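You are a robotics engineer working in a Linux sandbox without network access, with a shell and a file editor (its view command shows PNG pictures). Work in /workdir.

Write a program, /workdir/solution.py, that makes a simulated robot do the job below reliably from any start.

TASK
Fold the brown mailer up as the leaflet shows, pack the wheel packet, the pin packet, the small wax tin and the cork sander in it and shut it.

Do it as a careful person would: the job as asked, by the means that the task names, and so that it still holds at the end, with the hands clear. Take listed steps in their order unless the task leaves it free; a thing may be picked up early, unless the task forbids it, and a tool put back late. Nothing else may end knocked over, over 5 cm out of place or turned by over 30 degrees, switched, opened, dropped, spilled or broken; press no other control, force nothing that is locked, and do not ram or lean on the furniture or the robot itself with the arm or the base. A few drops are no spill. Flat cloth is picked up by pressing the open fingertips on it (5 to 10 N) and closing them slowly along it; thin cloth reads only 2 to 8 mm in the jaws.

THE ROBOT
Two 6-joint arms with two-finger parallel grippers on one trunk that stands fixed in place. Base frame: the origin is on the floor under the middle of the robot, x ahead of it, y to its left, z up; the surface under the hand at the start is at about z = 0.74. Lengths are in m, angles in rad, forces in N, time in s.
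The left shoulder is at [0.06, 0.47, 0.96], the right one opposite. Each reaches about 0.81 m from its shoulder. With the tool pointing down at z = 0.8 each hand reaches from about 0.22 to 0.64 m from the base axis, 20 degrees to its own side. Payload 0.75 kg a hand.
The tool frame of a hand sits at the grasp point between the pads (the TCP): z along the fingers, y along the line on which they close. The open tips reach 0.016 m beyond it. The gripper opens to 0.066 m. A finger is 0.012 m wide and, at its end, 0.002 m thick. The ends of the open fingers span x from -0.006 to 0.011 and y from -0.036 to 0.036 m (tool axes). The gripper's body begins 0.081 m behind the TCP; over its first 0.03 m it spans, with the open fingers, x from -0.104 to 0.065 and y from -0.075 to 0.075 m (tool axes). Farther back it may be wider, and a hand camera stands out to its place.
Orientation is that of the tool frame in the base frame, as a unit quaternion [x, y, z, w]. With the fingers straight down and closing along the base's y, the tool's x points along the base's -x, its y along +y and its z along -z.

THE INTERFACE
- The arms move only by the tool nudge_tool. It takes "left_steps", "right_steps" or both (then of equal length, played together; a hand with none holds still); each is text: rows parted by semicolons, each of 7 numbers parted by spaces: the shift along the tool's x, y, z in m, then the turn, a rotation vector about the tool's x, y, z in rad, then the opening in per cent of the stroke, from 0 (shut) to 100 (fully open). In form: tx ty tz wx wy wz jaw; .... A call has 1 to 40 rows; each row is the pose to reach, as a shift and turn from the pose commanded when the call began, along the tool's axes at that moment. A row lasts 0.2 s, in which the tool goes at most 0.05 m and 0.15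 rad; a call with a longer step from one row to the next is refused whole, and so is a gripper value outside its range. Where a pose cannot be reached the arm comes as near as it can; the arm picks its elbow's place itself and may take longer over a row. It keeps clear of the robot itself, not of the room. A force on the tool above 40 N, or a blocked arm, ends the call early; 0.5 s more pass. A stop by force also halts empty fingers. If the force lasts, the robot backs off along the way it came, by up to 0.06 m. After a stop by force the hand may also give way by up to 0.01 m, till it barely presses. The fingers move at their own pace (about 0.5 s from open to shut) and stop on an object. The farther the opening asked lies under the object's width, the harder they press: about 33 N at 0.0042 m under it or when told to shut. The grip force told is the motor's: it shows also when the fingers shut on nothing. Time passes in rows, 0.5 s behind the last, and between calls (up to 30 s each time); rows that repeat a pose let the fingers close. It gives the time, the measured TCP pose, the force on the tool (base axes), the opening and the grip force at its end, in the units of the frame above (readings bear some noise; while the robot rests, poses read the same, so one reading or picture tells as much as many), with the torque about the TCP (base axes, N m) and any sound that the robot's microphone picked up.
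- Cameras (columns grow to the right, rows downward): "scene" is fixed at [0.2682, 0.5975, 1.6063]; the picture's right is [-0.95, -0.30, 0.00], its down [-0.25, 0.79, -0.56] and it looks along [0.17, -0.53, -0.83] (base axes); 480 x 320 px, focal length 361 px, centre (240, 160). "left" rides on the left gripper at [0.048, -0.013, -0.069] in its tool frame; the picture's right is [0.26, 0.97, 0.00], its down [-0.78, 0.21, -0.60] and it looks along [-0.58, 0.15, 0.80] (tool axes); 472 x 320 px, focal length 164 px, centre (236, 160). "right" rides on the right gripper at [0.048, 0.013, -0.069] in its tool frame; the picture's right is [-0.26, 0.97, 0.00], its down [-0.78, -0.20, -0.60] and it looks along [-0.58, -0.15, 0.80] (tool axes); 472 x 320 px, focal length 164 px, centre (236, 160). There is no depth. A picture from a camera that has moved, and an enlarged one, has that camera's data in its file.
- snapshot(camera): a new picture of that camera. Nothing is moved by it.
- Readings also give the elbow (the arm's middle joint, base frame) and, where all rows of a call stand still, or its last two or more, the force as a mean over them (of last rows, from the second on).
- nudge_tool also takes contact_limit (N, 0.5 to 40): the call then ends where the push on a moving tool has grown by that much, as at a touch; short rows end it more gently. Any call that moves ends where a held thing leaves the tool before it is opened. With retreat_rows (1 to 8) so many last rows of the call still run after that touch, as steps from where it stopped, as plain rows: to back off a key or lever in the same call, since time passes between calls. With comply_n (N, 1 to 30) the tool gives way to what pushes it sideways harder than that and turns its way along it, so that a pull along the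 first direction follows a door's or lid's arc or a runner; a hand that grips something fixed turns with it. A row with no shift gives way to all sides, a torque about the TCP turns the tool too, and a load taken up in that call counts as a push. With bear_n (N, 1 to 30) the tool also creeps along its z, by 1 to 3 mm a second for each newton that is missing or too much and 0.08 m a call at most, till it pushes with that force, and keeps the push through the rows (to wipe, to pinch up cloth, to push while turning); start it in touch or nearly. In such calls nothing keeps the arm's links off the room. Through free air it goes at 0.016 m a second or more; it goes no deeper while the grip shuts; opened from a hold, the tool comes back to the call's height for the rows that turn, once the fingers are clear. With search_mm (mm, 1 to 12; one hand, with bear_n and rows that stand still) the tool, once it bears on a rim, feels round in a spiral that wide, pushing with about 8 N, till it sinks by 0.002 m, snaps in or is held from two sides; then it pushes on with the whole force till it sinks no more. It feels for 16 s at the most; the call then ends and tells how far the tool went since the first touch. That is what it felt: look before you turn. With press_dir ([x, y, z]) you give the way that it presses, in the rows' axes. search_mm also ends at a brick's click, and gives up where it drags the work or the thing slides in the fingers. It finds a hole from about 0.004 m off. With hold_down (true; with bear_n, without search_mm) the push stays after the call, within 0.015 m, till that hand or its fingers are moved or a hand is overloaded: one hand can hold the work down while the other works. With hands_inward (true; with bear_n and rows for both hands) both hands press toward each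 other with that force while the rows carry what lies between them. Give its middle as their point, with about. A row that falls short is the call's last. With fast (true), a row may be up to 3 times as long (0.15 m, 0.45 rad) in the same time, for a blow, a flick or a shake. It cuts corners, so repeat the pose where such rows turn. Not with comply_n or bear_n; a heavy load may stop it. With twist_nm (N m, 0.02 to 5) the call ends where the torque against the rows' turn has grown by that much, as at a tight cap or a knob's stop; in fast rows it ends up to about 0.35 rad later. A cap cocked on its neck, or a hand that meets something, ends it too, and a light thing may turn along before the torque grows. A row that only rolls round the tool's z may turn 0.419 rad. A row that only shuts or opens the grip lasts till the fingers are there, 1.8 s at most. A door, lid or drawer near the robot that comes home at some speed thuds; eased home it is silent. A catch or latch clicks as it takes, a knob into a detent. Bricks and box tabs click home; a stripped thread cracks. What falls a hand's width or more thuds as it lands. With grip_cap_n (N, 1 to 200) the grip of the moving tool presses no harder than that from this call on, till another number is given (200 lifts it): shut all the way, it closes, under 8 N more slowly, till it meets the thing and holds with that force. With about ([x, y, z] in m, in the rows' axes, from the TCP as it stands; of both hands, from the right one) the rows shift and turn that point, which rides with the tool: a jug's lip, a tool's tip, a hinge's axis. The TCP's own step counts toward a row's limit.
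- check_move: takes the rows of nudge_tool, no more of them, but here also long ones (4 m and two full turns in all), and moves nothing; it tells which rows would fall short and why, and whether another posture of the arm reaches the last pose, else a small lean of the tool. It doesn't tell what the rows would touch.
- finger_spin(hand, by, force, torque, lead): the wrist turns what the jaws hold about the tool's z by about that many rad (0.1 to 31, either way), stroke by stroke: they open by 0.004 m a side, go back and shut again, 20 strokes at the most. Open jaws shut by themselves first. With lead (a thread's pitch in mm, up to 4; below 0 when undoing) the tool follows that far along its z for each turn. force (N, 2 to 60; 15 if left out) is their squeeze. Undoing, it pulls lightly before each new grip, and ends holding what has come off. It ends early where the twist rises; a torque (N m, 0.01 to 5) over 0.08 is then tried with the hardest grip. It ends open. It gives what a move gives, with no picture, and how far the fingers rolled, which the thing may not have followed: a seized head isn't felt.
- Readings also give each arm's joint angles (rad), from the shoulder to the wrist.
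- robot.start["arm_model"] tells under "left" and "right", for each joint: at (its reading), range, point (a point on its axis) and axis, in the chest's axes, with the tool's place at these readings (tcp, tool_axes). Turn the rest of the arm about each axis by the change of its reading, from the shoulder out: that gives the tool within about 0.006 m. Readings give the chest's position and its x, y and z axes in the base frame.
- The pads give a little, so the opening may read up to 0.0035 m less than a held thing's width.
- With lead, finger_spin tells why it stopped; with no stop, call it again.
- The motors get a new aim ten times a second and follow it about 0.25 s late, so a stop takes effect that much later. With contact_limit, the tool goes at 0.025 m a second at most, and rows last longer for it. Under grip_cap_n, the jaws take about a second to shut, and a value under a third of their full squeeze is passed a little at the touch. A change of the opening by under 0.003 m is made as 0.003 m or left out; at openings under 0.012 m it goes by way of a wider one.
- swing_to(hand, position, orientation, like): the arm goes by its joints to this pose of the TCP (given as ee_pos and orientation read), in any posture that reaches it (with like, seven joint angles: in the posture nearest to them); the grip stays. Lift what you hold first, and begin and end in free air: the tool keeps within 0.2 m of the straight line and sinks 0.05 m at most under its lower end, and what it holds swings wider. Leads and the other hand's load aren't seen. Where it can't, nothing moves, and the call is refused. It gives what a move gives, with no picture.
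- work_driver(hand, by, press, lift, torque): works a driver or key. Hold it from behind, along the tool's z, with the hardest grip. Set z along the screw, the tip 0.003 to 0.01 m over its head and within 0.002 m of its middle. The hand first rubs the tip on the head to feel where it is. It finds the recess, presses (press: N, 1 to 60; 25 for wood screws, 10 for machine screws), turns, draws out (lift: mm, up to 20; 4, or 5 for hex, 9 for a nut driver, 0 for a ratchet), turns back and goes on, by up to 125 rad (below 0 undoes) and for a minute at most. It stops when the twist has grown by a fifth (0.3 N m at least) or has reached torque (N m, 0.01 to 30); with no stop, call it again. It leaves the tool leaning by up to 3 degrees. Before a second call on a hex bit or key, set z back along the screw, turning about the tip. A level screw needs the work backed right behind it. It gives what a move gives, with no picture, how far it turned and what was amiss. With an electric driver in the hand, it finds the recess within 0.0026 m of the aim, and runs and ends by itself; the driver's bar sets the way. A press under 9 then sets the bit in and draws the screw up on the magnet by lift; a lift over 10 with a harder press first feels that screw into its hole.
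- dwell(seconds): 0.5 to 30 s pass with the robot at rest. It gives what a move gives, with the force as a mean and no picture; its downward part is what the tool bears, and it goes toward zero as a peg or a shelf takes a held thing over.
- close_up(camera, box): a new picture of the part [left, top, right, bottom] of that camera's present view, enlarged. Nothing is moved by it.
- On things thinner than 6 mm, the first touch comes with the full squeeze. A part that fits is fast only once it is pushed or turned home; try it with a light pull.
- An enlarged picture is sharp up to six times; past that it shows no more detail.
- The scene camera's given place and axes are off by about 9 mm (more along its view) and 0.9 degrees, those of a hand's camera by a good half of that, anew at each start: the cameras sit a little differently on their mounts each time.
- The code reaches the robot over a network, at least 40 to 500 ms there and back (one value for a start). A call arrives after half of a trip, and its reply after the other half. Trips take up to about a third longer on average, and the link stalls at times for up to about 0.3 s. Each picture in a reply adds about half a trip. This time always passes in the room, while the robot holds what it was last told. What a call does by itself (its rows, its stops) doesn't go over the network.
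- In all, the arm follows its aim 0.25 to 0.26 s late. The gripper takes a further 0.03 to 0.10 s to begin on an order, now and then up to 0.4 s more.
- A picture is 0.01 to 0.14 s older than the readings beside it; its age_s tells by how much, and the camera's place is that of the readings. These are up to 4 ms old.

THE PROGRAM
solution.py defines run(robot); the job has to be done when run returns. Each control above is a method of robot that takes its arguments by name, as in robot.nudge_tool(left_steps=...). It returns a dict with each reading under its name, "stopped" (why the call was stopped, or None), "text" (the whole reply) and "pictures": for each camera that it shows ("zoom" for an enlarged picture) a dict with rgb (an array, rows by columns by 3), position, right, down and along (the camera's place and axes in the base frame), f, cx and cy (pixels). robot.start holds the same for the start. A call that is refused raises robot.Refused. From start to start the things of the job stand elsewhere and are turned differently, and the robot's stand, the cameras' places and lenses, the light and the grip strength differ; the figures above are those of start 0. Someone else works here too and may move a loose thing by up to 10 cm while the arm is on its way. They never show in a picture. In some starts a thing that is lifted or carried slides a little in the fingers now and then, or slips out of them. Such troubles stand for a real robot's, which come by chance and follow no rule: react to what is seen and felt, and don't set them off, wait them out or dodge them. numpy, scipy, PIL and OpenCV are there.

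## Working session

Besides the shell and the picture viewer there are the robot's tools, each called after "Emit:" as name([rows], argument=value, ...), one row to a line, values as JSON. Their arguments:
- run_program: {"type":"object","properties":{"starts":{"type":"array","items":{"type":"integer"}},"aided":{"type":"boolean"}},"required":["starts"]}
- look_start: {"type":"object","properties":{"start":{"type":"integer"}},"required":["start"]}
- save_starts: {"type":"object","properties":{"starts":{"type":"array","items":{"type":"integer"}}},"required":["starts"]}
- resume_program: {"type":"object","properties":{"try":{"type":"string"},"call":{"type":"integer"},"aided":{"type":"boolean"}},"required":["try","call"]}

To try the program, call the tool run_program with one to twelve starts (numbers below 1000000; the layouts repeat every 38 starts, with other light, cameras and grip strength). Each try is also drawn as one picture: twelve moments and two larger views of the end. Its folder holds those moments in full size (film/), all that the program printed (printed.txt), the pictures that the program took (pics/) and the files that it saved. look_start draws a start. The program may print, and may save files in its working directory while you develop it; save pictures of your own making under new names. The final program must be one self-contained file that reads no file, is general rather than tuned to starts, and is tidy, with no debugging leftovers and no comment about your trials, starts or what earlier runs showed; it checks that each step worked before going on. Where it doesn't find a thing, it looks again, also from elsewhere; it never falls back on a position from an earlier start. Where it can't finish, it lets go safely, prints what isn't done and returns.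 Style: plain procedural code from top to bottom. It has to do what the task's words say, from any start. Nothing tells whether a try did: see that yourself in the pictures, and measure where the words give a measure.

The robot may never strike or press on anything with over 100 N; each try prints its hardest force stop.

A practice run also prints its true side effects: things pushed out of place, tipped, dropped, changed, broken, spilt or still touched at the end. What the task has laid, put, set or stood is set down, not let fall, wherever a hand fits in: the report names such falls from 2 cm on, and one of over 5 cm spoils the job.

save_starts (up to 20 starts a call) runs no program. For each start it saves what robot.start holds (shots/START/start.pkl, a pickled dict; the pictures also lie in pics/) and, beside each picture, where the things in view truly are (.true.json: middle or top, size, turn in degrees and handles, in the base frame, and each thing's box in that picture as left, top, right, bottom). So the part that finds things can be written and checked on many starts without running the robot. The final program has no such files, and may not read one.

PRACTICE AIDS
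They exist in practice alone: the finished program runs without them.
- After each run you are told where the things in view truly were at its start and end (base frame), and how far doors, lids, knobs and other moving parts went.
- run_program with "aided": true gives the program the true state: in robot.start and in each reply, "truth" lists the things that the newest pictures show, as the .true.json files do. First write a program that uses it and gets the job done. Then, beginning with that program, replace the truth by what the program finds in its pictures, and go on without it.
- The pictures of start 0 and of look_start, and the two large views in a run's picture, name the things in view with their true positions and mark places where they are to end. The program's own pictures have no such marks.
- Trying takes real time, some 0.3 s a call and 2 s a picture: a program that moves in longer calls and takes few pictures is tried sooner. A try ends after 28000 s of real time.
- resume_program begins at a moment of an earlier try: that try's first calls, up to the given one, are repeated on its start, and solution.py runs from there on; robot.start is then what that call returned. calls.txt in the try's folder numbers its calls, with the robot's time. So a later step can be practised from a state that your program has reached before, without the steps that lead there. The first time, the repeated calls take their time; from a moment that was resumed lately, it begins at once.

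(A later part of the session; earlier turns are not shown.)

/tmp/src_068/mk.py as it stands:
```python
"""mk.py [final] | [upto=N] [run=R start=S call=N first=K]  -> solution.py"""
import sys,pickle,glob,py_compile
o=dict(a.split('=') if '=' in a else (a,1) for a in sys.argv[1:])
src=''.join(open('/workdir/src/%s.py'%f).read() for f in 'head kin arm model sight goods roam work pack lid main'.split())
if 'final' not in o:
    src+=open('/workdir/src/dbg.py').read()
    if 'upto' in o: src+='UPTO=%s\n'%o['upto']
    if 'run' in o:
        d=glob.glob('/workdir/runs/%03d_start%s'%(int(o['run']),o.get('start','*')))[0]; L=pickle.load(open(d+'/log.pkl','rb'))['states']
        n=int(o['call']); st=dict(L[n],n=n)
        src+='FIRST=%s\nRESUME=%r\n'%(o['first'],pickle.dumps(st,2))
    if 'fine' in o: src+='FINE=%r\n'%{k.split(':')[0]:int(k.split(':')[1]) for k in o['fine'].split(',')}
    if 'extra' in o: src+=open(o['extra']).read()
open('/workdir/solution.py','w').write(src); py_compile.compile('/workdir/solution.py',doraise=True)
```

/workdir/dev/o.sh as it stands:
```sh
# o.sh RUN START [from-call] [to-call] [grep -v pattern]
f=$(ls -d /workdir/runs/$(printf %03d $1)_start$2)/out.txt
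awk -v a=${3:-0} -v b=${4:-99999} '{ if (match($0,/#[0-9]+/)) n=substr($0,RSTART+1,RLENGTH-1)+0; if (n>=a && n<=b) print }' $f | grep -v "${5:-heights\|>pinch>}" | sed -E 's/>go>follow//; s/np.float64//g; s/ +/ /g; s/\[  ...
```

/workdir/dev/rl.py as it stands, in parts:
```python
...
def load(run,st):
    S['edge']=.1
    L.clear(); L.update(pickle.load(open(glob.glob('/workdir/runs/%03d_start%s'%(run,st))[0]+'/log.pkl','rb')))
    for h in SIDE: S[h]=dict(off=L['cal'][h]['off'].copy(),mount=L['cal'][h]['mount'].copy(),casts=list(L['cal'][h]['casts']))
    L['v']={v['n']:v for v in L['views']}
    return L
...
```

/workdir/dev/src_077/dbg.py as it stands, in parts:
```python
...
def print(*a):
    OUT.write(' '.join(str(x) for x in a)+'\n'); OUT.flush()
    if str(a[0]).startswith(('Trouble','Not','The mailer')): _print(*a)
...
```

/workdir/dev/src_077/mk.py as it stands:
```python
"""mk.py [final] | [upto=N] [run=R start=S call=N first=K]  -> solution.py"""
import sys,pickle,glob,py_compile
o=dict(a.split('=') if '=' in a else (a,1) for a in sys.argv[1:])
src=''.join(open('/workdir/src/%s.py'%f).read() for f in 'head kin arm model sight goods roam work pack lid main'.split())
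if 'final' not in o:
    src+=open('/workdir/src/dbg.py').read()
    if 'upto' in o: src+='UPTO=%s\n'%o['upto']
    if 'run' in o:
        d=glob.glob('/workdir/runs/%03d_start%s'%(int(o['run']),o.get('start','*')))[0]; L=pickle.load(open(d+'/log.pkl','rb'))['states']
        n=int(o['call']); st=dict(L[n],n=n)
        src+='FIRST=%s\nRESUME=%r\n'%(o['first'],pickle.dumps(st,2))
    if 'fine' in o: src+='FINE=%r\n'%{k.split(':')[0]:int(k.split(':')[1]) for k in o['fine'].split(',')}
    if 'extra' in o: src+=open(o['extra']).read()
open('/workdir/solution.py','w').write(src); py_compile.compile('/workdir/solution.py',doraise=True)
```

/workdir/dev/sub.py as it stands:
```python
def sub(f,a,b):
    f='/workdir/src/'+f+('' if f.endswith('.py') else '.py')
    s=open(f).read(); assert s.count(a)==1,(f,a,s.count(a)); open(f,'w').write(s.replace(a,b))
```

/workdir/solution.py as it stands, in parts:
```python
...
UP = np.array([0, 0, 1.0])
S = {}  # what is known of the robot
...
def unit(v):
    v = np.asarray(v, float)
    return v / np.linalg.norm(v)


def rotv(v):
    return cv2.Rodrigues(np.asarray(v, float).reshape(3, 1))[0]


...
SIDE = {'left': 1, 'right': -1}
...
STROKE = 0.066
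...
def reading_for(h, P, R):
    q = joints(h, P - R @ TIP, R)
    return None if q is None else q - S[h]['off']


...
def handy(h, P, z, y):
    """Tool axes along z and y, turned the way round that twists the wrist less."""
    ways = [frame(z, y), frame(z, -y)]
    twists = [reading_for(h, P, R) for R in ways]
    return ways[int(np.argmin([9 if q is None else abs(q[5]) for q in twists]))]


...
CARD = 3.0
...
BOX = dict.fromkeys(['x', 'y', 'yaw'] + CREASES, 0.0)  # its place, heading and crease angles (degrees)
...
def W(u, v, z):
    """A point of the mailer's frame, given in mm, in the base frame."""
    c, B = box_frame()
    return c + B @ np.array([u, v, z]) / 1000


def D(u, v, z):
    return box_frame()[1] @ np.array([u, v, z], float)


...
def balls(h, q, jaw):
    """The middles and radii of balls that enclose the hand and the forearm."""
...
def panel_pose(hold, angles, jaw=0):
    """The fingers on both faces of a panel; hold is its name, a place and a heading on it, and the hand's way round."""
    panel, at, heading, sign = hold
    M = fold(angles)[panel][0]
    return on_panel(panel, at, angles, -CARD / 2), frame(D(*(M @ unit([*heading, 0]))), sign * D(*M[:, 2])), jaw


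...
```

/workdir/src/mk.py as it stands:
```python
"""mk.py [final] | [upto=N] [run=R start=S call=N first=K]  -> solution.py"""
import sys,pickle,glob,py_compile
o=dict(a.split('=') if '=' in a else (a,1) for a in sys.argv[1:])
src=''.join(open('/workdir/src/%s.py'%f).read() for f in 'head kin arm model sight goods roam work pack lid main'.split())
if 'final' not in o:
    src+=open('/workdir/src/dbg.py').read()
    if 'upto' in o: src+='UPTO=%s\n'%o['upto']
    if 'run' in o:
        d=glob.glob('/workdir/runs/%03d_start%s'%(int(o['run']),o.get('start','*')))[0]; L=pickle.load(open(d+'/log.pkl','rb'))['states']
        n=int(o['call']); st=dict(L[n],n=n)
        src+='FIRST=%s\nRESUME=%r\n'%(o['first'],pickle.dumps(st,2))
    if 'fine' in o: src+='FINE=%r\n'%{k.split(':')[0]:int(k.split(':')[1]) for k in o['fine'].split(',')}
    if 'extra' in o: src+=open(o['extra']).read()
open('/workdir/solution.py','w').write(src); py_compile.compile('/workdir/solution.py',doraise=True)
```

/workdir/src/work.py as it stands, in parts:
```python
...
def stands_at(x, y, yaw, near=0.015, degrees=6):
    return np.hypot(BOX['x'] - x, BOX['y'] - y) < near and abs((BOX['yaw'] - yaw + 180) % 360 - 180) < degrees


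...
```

```bash
cd /workdir && W=170 dev/o.sh 80 14 0 200 | grep -v "travel\|>away\|>land" | head -50; echo; W=170 dev/o.sh 80 13 0 130 | grep  "carry\|LOOK\|CAL" | head -30; echo;  W=170 dev/o.sh 80 42 0 160 | grep  "carry\|LOOK\|CAL" | head -30
python3 - <<'E'
import json,glob
for s in range(38):
    for f in sorted(glob.glob('/workdir/shots/%d/pics/*scene.true.json'%s))[:1] or sorted(glob.glob('/workdir/shots/%d/**/*scene*.true.json'%s,recursive=True))[:1]:
        d=json.load(open(f))
        L=d if isinstance(d,list) else d.get('things',d)
        m=[t for t in L if t['name']=='brown mailer']
        l=[t for t in L if 'leaflet' in t['name']]
        print(s,[ (round(t['centre'][0],3),round(t['centre'][1],3),round(t['yaw'])) for t in m+l], end=' | ')
    if s%3==2: print()
E
```

```text
#60 CAL 0.355 0.215 -63.6 | box -4 -2 -0 y1 t0 [1. 0.1 -0.2 -0.8 -1.6 3. ] [-0.5 0. 0.3 -0.3 0.1 0.7]
#60 STEP slide_blank 0.32480147417525895
 #68 carry>follow l [-144.3 30.7 3.7] F6,0,10 g65.9 | box -84 19 -0 y-5 t0 
 #69 away l [-41.7 1.1 55.2] F-1,0,-4 g65.9 | box 31 -4 1 y-5 t0 
#76 LOOK ok (420, 20) 0.339 0.298 -69.5 | box -3 -3 1 y1 t0 
 #85 carry>follow l [-29.4 167.5 2.9] F-5,-6,6 g65.9 | box -5 -2 -0 y-0 t0 
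 #86 away l [-39.2 165.5 62.1] F1,4,-1 g65.9 | box 29 8 1 y15 t0 
#93 LOOK ok (419, 12) 0.340 0.299 -70.4 | box -4 -4 1 y0 t0 
 #101 carry>follow l [-31.1 167.1 2.8] F-4,-7,8 g65.9 | box -4 -2 1 y0 t0 
 #102 away l [-37.4 166.2 62.4] F0,0,-2 g65.9 | box 29 10 1 y15 t0 
#109 LOOK ok (426, 12) 0.342 0.300 -70.7 | box -4 -4 1 y1 t0 
 #118 carry>follow l [-30.6 166.7 2.8] F-1,0,15 g65.9 | box -3 -3 1 y-0 t0 
 #119 away l [-38.7 165.7 58.6] F0,0,-3 g65.9 | box 29 10 1 y15 t0 
#126 LOOK ok (423, 18) 0.342 0.300 -71.1 | box -4 -5 1 y1 t0 
 #135 carry>follow l [-31.6 165.1 3. ] F1,5,12 g65.9 | box -4 -3 1 y0 t0 
 #136 away l [-40.3 164.9 57.5] F0,0,-3 g65.9 | box 28 10 1 y14 t0 
#143 LOOK ok (421, 13) 0.342 0.300 -71.5 | box -4 -4 1 y0 t0 
 #153 carry>follow l [-31.4 167. 3.4] F2,4,12 g65.9 | box -4 -1 1 y0 t0 
 #154 away l [-39.3 165.3 56.5] F0,-1,-3 g65.9 | box 27 12 1 y14 t0 
#161 LOOK ok (427, 15) 0.344 0.302 -71.9 | box -4 -4 1 y1 t0 
 #171 carry>follow l [-31. 165.4 3.9] F0,0,11 g65.9 | box -3 -2 1 y1 t0 
 #172 away l [-39.1 162.9 51.1] F0,-1,-3 g65.9 | box 27 13 1 y14 t0 
#179 LOOK ok (429, 18) 0.345 0.302 -71.7 | box -4 -4 1 y1 t0 
Trouble: the blank would not slide into place
#188 LOOK BAD (411, 10) 0.345 0.302 -71.8 | box -3 -4 1 y1 t0 earFL=12(0)
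#191 LOOK ok (603, 9) 0.345 0.301 -71.7 | box -4 -4 1 y1 t0 
 #200 carry>follow l [-32.4 164.5 3.5] F1,5,7 g65.9 | box -5 -4 1 y1 t0 

#59 CAL 0.307 0.160 -58.9 | box 5 2 -0 y-1 t0 [-0.7 -0.1 0.2 -0.5 2.5 -1. ] [0.5 -0.3 0.5 1.4 -2. -0.2]
 #68 carry>follow l [-170.7 93.8 3. ] F7,-1,11 g66.1 | box -96 78 -0 y-7 t0 
#76 LOOK ok (489, 32) 0.317 0.290 -65.0 | box 7 4 1 y-1 t0 
 #85 carry>follow l [-68.3 183. 3.8] F6,1,9 g66.1 | box -19 20 1 y0 t0 
#93 LOOK ok (458, 42) 0.318 0.323 -63.6 | box 7 4 1 y-1 t0 
 #102 carry>follow l [11.6 168. 2.7] F-6,-3,7 g66.1 | box 29 5 1 y-7 t0 
#110 LOOK ok (535, 25) 0.328 0.303 -69.8 | box 6 5 1 y-1 t0 
 #120 carry>follow l [-29.4 166.5 2.6] F-6,-3,13 g66.1 | box 6 7 1 y-2 t0 
#128 LOOK ok (545, 27) 0.328 0.304 -70.8 | box 6 5 1 y-1 t0 

#59 CAL 0.310 0.185 -64.8 | box -0 2 -0 y-0 t0 [-0.4 -0.2 0.4 1.6 -0.3 0.7] [-1.4 -0.2 -0.2 2.2 3.7 1.8]
 #68 carry>follow l [-161.4 66.7 3.5] F5,-1,9 g65.9 | box -92 52 -0 y-8 t0 
#76 LOOK ok (493, 22) 0.316 0.290 -73.2 | box -0 2 1 y0 t0 
 #85 carry>follow l [-69.5 178.3 4. ] F7,2,10 g65.9 | box -27 15 1 y1 t0 
#93 LOOK ok (484, 13) 0.320 0.322 -71.8 | box -0 2 1 y-0 t0 
 #102 carry>follow l [-13.7 167.4 3. ] F-5,-2,9 g65.9 | box 10 1 1 y-2 t0 
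#110 LOOK ok (500, 7) 0.323 0.311 -74.2 | box -0 1 1 y0 t0 
 #120 carry>follow l [-34.2 167.1 3. ] F-3,0,11 g65.9 | box -1 2 1 y0 t0 
#128 LOOK ok (496, 14) 0.323 0.311 -74.2 | box -1 1 1 y0 t0 
 #137 carry>follow l [-32.3 166.1 2.9] F-5,-3,14 g65.9 | box -0 2 1 y0 t0 
#145 LOOK ok (494, 13) 0.323 0.310 -74.4 | box -1 2 1 y0 t0 
 #155 carry>follow l [-32. 167.4 3. ] F-3,-2,21 g65.9 | box -1 3 1 y-1 t0 
0 [(0.326, 0.183, -122)] | 1 [(0.31, 0.214, -89)] | 2 [(0.264, 0.288, -111)] | 
3 [(0.342, 0.143, -102)] | 4 [(0.312, 0.186, -65)] | 5 [(0.366, 0.113, -123)] | 
6 [(0.368, 0.283, -81)] | 7 [(0.469, 0.289, -88)] | 8 [(0.44, 0.244, -92)] | 
9 [(0.399, 0.287, -67)] | 10 [(0.294, 0.187, -110)] | 11 [(0.307, 0.224, -97)] | 
12 [(0.334, 0.33, -108)] | 13 [(0.311, 0.157, -60)] | 14 [(0.351, 0.218, -63)] | 
15 [(0.373, 0.309, -96)] | 16 [(0.341, 0.218, -107)] | 17 [(0.288, 0.194, -106)] | 
18 [(0.321, 0.231, -85)] | 19 [(0.332, 0.237, -80)] | 20 [(0.307, 0.186, -121)] | 
21 [(0.399, 0.163, -70)] | 22 [(0.406, 0.216, -93)] | 23 [(0.276, 0.128, -97)] | 
24 [(0.345, 0.179, -66)] | 25 [(0.348, 0.163, -100)] | 26 [(0.45, 0.256, -56)] | 
27 [(0.351, 0.218, -76)] | 28 [(0.343, 0.082, -127)] | 29 [(0.399, 0.175, -62)] | 
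30 [(0.387, 0.138, -68)] | 31 [(0.353, 0.286, -70)] | 32 [(0.328, 0.226, -106)] | 
33 [(0.457, 0.193, -58)] | 34 [(0.288, 0.22, -97)] | 35 [(0.402, 0.257, -61)] | 
36 [(0.33, 0.13, -84)] | 37 [(0.373, 0.141, -51)] | 
```

```bash
cd /workdir && cat src/mock.py; cat dev/py.sh dev/sub.py
```

```text
"""ideal robot, no vision: python3 src/mock.py STARTS"""
import sys,os,pickle,json,time,numpy as np
from scipy.spatial.transform import Rotation as Rot
sys.path.insert(0,'/workdir/dev')
from clear import hand
from functools import lru_cache
from matplotlib_free import inside_dist
@lru_cache(None)
def cloud(gap):
    H=hand(gap); H={k:(v[v[:,2]<-28] if k[0]=='f' else v) for k,v in H.items()}
    H={k:v[np.unique(np.round(v/7).astype(int),axis=0,return_index=True)[1]] for k,v in H.items()}
    return np.concatenate(list(H.values())),np.concatenate([[k]*len(v) for k,v in H.items()])
def where():
    f=sys._getframe(); o=[]
    while f:
        if f.f_code.co_filename.endswith('solution.py') and f.f_code.co_name not in('run','play','call','attempt','follow','<listcomp>'): o.append(f.f_code.co_name)
        f=f.f_back
    return o[::-1]
def local(fn,key):
    f=sys._getframe()
    while f:
        if f.f_code.co_name==fn: return f.f_locals[key]
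        f=f.f_back
def hits(G,P,R,gap,lim=5):
    c,B=G['box_frame'](); X,nm=cloud(int(gap/4)*4); X=X@(B.T@R).T+B.T@(P-c)*1000; out={}
    if X[:,2].min()>290: return {}
    for n,(Rn,t) in G['fold'](G['BOX']).items():
        L=(X-t)@Rn; i=np.where(np.abs(L[:,2]-1.5)<1.5+lim)[0]
        if not len(i): continue
        d=np.hypot(inside_dist(n,G['PANELS'][n][3],L[i,:2]),np.maximum(np.abs(L[i,2]-1.5)-2.5,0))
        if d.min()<lim: out[nm[i[d.argmin()]]+'/'+n]=round(float(d.min()))
    return out
class Refused(Exception): pass
class Robot:
    Refused=Refused
    def __init__(s,st):
        s.start=pickle.load(open(f'/workdir/shots/{st}/start.pkl','rb')); s.th={}
        for c in ['scene','left','right']:
            for t in json.load(open(f'/workdir/shots/{st}/pics/000_{c}.true.json'))['things']: s.th[t['name']]=t
        s.a={h:[np.array(s.start[h+'_ee_pos']),Rot.from_quat(s.start[h+'_orientation']).as_matrix(),100] for h in('left','right')}
        s.t=0; s.n=0; s.said=set(); s.pics=0
    def rep(s,**k):
        s.n+=1; G=s.G; r={'stopped':None,'text':'heard: click, click' if 'press_tabs' in where() else '','t':s.t,'pictures':{}}
        for h,(p,R,j) in s.a.items():
            q=G['joints'](h,p,R); q=np.zeros(6) if q is None else q; P=local('land','P')
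            gap=max(j*.00066,(local('pinch','thickness') or local('move_thing','width') or 2)/1000)
            if 'pinch_roll' in where() and 'grip' in where(): gap=.06
            r.update({h+'_ee_pos':list(p),h+'_orientation':list(Rot.from_matrix(R).as_quat()),h+"_ft_force":[0,0,20*(P is not None and G['S'][h]['want'] is not None and local('land','z') is not None and local('land','z')<.001) if 'land' in where() and 'z' in landlocals() else 0],h+'_finger_gap':gap,h+'_joint angles':list(np.insert(q,2,0))})
        r.update(k); return r
    def nudge_tool(s,left_steps=None,right_steps=None,**o):
        G=s.G; w=where()
        for h,st in(('left',left_steps),('right',right_steps)):
            if not st: continue
            rows=np.array([[float(x) for x in r.split()] for r in st.split(';')]); assert len(rows)<=40
            p0,R0,_=s.a[h]; p,R=p0,R0; q0=G['joints'](h,p,R); bad=set(); near={}; other='left' if h=='right' else 'right'; O,ro=G['balls'](other,G['S'][other]['q'],G['S'][other]['jaw'])
            for r in rows:
                p1=p0+R0@r[:3]; R1=R0@Rot.from_rotvec(r[3:6]).as_matrix()
                assert np.linalg.norm(p1-p)<.0501 and Rot.from_matrix(R.T@R1).magnitude()<.1501 and 0<=r[6]<=100
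                p,R=p1,R1; q=G['joints'](h,p,R)
                if q is None: bad.add('reach'); continue
                if q[4]<.22: bad.add('singular')
                if q[4]>2.15 or abs(q[3])>3 or abs(q[5])>3 or q[1]>1.2 or q[2]>3.05 or q[1]<-1.8: bad.add('limit')
                if q0 is not None and abs(q-q0).max()>.4: bad.add('jump')
                q0=q; TP,TR=G['pose_of'](h,q+G['S'][h]['off'])
                for c in [(-.11,.02,-.125),(-.11,-.02,-.125),(-.1,.02,-.097),(-.1,-.02,-.097),(.065,0,-.08),(.02,.075,-.074),(.02,-.075,-.074),(-.018,.075,-.074),(-.018,-.075,-.074),(0,.04,-.2),(0,-.04,-.2),(.04,0,-.2),(-.04,0,-.2)]:
                    x=TP+TR@c
                    if x[2]<.744: bad.add('table')
                    if x[2]<.845 and x[0]<.185: bad.add('platform')
                    if x[0]-.3*(x[2]-.74)>.6: bad.add('leaflet')
                X,rr=G['balls'](h,q,r[6]*.66)
                if (np.linalg.norm(X[:,None]-O,axis=2)-ro-rr[:,None]).min()<.015: bad.add('otherarm')
                if os.environ.get('HIT') and not {'carry','grip','lead'}&set(w):
                    for k,v in hits(G,TP+TR@[.0025,0,.016],TR,r[6]*.66).items(): near[k]=min(v,near.get(k,9))
            if near: bad.add(' '.join('%s=%d'%k for k in near.items()))
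            key=('>'.join(w),tuple(sorted(bad)))
            if bad and key not in s.said: s.said.add(key); print('  ',s.n+1,h,key[0],*bad,np.round(p,2),q if q is None else np.round(q,1))
            s.a[h]=[p,R,rows[-1,6]]; s.t+=.2*len(rows)+.8
        return s.rep()
    def swing_to(s,hand,position,orientation,**o):
        s.a[hand][:2]=np.array(position),Rot.from_quat(orientation).as_matrix(); return s.rep()
    def dwell(s,seconds): s.t+=seconds; return s.rep()
    def snapshot(s,camera): s.pics+=1; return s.rep(pictures={camera:s.start['pictures'][camera]})
def landlocals():
    f=sys._getframe()
    while f.f_code.co_name!='land': f=f.f_back
    return f.f_locals
if __name__=='__main__':
    os.makedirs('/tmp/mock',exist_ok=True); os.chdir('/tmp/mock')
    for st in sys.argv[1:]:
        r=Robot(int(st)); G=r.G={}; exec(compile(open('/workdir/solution.py').read(),'/workdir/solution.py','exec'),G); t0=time.time()
        if 'brown mailer' not in r.th or any(n not in r.th for n in G['GOODS']): print('no truth',st); continue
        def cal():
            m=r.th['brown mailer']; G['BOX'].update(x=m['centre'][0],y=m['centre'][1],yaw=m['yaw']); G['park']('right')
            T=np.clip(G['W'](0,30,0),[.33,.14,0],[.4,.26,1]); n=len(G['survey']('left',T,G['ROUND']['left'])); G['park']('left'); k=len(G['survey']('right',T-[0,.1,0],G['ROUND']['right'])); G['park']('right')
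            if n<10 or k<6: print('   cal views',n,k)
        where_is={n:(np.array(r.th[n]['centre'])+[0,0,.009],r.th[n]['yaw']) for n in G['GOODS']}
        def match(views,name,middle,radius,yaws,grain):
            p,y=where_is[name]; return (.7 if abs(p-middle)[:2].max()*1000<=radius else 0),np.array([*p[:2],middle[2]]),y
        mv=G['move_thing']
        def move(h,name,*a):
            k=mv(h,name,*a); where_is[name]=G['THINGS'][name]; return k
        move.__code__=move.__code__.replace(co_name='move')
        fg=G['finger']
        G.update(calibrate=cal,as_view=lambda h,p:{},fit_mailer=lambda v,l:True,match_thing=match,move_thing=move,bare_share=lambda v,m,r_:float(m[1]>.08),
                 finger=lambda h,w:np.array([0,0,.743 if w@G['D'](1,0,0)>0 else .74 if local('heights','angle')<0 else .7407]),_print=lambda *a:print('  ',*a))
        if 'LOG' not in G: G['print']=lambda *a:print('  ',*a)
        G['run'](r); print('ok',st,r.n,'calls',r.pics,'pics',round(r.t),'s',round(time.time()-t0),'cpu')
cd /workdir/dev; PYTHONPATH=/workdir/dev:$PYTHONPATH python3 "$@"
def sub(f,a,b):
    f='/workdir/src/'+f+('' if f.endswith('.py') else '.py')
    s=open(f).read(); assert s.count(a)==1,(f,a,s.count(a)); open(f,'w').write(s.replace(a,b))
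```

```bash
cd /workdir && for r in 77 79 80; do for d in runs/0${r}_start*; do s=${d##*start}; echo "== $r $s: $(awk '/STEP raise_wall back/{exit} /CAL|LOOK ok/{print}' $d/out.txt | sed -E 's/.*(CAL|\)) (0\.[0-9]+ 0\.[0-9]+ -?[0-9.]+).*/\2/' | head -6 | tr '\n' '|')"; done; done
```

```text
== 77 26: 0.448 0.256 -56.2|0.395 0.324 -57.5|0.417 0.331 -74.9|0.416 0.332 -77.2|0.411 0.332 -78.3|
== 77 36: 0.329 0.135 -83.6|0.303 0.313 -87.8|
== 77 7: 0.472 0.292 -87.5|0.414 0.334 -81.4|
== 77 9: 0.401 0.285 -66.5|0.377 0.327 -67.2|0.380 0.329 -76.7|
== 79 0: 0.328 0.179 -122.3|0.342 0.307 -116.1|0.303 0.328 -90.2|
== 79 1: 0.308 0.212 -88.4|0.297 0.308 -93.1|0.305 0.328 -89.0|
== 79 2: 0.263 0.291 -110.8|0.277 0.324 -98.7|0.277 0.324 -98.3|0.276 0.324 -97.8|0.276 0.325 -97.8|0.276 0.324 -97.5|
== 79 3: 0.340 0.140 -102.0|0.328 0.309 -100.6|0.310 0.329 -87.8|
== 79 4: 0.309 0.184 -65.1|0.309 0.184 -65.1|0.309 0.184 -65.0|0.309 0.184 -65.0|0.309 0.184 -65.0|
== 79 45: 0.471 0.292 -87.5|0.414 0.333 -81.5|
== 79 5: 0.367 0.111 -123.2|0.376 0.306 -114.1|0.337 0.328 -88.9|
== 79 6: 0.367 0.287 -80.6|0.350 0.327 -79.9|
== 80 10: 0.293 0.183 -110.2|0.310 0.295 -115.8|0.289 0.327 -94.7|
== 80 11: 0.301 0.226 -96.4|0.315 0.305 -99.8|0.313 0.342 -92.1|
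== 80 12: 0.333 0.329 -108.1|0.304 0.328 -89.8|
== 80 13: 0.307 0.160 -58.9|0.317 0.290 -65.0|0.318 0.323 -63.6|0.328 0.303 -69.8|0.328 0.304 -70.8|0.329 0.303 -71.8|
== 80 14: 0.355 0.215 -63.6|0.339 0.298 -69.5|0.340 0.299 -70.4|0.342 0.300 -70.7|0.342 0.300 -71.1|0.342 0.300 -71.5|
== 80 15: 0.375 0.306 -96.6|0.353 0.318 -94.3|
== 80 16: 0.338 0.219 -106.3|0.323 0.307 -107.5|0.304 0.326 -91.1|
== 80 17: 0.290 0.194 -105.7|0.307 0.295 -111.9|0.292 0.327 -93.7|
== 80 42: 0.310 0.185 -64.8|0.316 0.290 -73.2|0.320 0.322 -71.8|0.323 0.311 -74.2|0.323 0.311 -74.2|0.323 0.310 -74.4|
== 80 8: 0.433 0.243 -91.7|0.406 0.327 -90.0|
```

```bash
cd /workdir && python3 src/mk.py final && cat > /tmp/f1.py <<'E'
import numpy as np
G={}; exec(open('/workdir/solution.py').read(),G); globals().update(G)
for h in SIDE: S[h]=dict(off=np.zeros(6),q=np.zeros(6),jaw=66)
def check(P,R,jaw):
    q=reading_for('left',P,R)
    if q is None: return 'R'
    if q[4]<.25: return 's'
    if q[4]>2.1 or abs(q[3])>2.8 or abs(q[5])>2.9 or q[1]>1.15 or q[2]>2.75 or q[1]<-1.6: return 'L'
    X,r=balls('left',q,jaw)
    if (np.maximum(X[:,0]-.175,X[:,2]-.83)-r).min()<0.005: return 'P'
    return ''
for y in (.29,.33):
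  print('y',y,' '.join('%7d'%a for a in range(-125,-44,10)))
  for x in (.28,.31,.34,.37,.40,.43):
    o=[]
    for yaw in range(-125,-44,10):
        BOX.update(x=x,y=y,yaw=yaw); bad=set()
        inward,pivot=D(1,0,0),W(-81.8,80,CARD); R=handy('left',pivot,-UP,inward)
        for a in range(-5,41,5):
            M=rotv(D(0,np.radians(a),0)); bad.add(check(pivot-M@inward*STROKE/2,M@R,66))
        b2=set()
        hold=('earBL',(-118,82),(1,0),-1)
        P,R,_=panel_pose(hold,{'back':0,'earBL':42})
        for s in (0,.5,1): b2.add(check(P-unit(R[:,2]*[1,1,0])*.035*s,R,40))
        b2.add(check(P-unit(R[:,2]*[1,1,0])*.035+UP*.05,R,40))
        o.append('%7s'%(''.join(sorted(bad))+'/'+''.join(sorted(b2))))
    print(' %.2f '%x,' '.join(o))
E
python3 /tmp/f1.py
```

```text
y 0.29    -125    -115    -105     -95     -85     -75     -65     -55     -45
 0.28        /       /       /       /       /       /       /      /L     s/L
 0.31        /       /       /       /       /       /       /       /      /L
 0.34        /       /       /       /       /       /       /       /      /L
 0.37        /       /       /       /       /       /       /       /       /
 0.40       /L       /       /       /       /       /       /       /       /
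 0.43      /LR      /L       /       /       /       /       /       /       /
y 0.33    -125    -115    -105     -95     -85     -75     -65     -55     -45
 0.28        /       /       /       /       /       /       /      /P     s/L
 0.31        /       /       /       /       /       /       /       /      /L
 0.34        /       /       /       /       /       /       /       /       /
 0.37        /       /       /       /       /       /       /       /       /
 0.40       /L       /       /       /       /       /       /       /       /
 0.43      /LR      /L       /       /       /       /       /       /       /
```

```bash
cd /workdir && cat > /tmp/e.py <<'E'
from sub import sub
sub('work','''        if stands_at(x, 0.33, -85, 0.025, 10):
            return
        spots = [W(u, v, CARD) for u, v in ((-186, 0), (-122, 0), (-40, 0), (-40, 165))]
''','''        if stands_at(x, 0.33, -86, 0.03, 10 + 3 * tries):
            return
        spots = [W(u, v, CARD) for u, v in ((-186, 0), (-102, 168), (186, 0))]  # small panels, which turn with the fingers
''')
sub('work',"BOX['yaw'] if aside else -85, bear_n","BOX['yaw'] if aside else -86, bear_n")
E
dev/py.sh /tmp/e.py; python3 src/mk.py upto=1; python3 src/mock.py $(seq 0 37) 2>&1 | grep -v "^ok" | head -30
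python3 - <<'E'
import json,glob
names=set()
for s in range(38):
    o=[]
    for f in glob.glob('/workdir/shots/%d/pics/*.true.json'%s):
        for t in json.load(open(f))['things']: names.add(t['name'])
print(names)
E
```

```text
   The mailer is folded, packed and shut.
   The mailer is folded, packed and shut.
   The mailer is folded, packed and shut.
   The mailer is folded, packed and shut.
   The mailer is folded, packed and shut.
   The mailer is folded, packed and shut.
   The mailer is folded, packed and shut.
   The mailer is folded, packed and shut.
   The mailer is folded, packed and shut.
   The mailer is folded, packed and shut.
   The mailer is folded, packed and shut.
   The mailer is folded, packed and shut.
   The mailer is folded, packed and shut.
   The mailer is folded, packed and shut.
   The mailer is folded, packed and shut.
   The mailer is folded, packed and shut.
   The mailer is folded, packed and shut.
   The mailer is folded, packed and shut.
   The mailer is folded, packed and shut.
   The mailer is folded, packed and shut.
   The mailer is folded, packed and shut.
   The mailer is folded, packed and shut.
   The mailer is folded, packed and shut.
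   The mailer is folded, packed and shut.
   The mailer is folded, packed and shut.
   The mailer is folded, packed and shut.
   The mailer is folded, packed and shut.
   The mailer is folded, packed and shut.
   The mailer is folded, packed and shut.
   The mailer is folded, packed and shut.
{'goods board', 'wheel packet', 'brown mailer lid', 'pin packet', 'brown mailer right front ear', 'small wax tin', 'brown mailer right inner wall', 'brown mailer', 'brown mailer back wall', 'brown mailer left wall top', 'brown mailer front wall', 'brown mailer left front ear', 'brown mailer left outer wall', 'brown mailer right outer wall', 'brown mailer right wall top', 'brown mailer right lid wing', 'brown mailer tuck flap', 'cork sander', 'brown mailer left inner wall', 'brown mailer left back ear', 'brown mailer left lid wing', 'brown mailer right back ear', 'brown mailer inside'}
```

```bash
cd /workdir && python3 src/mk.py
```

```text
(no output)
```

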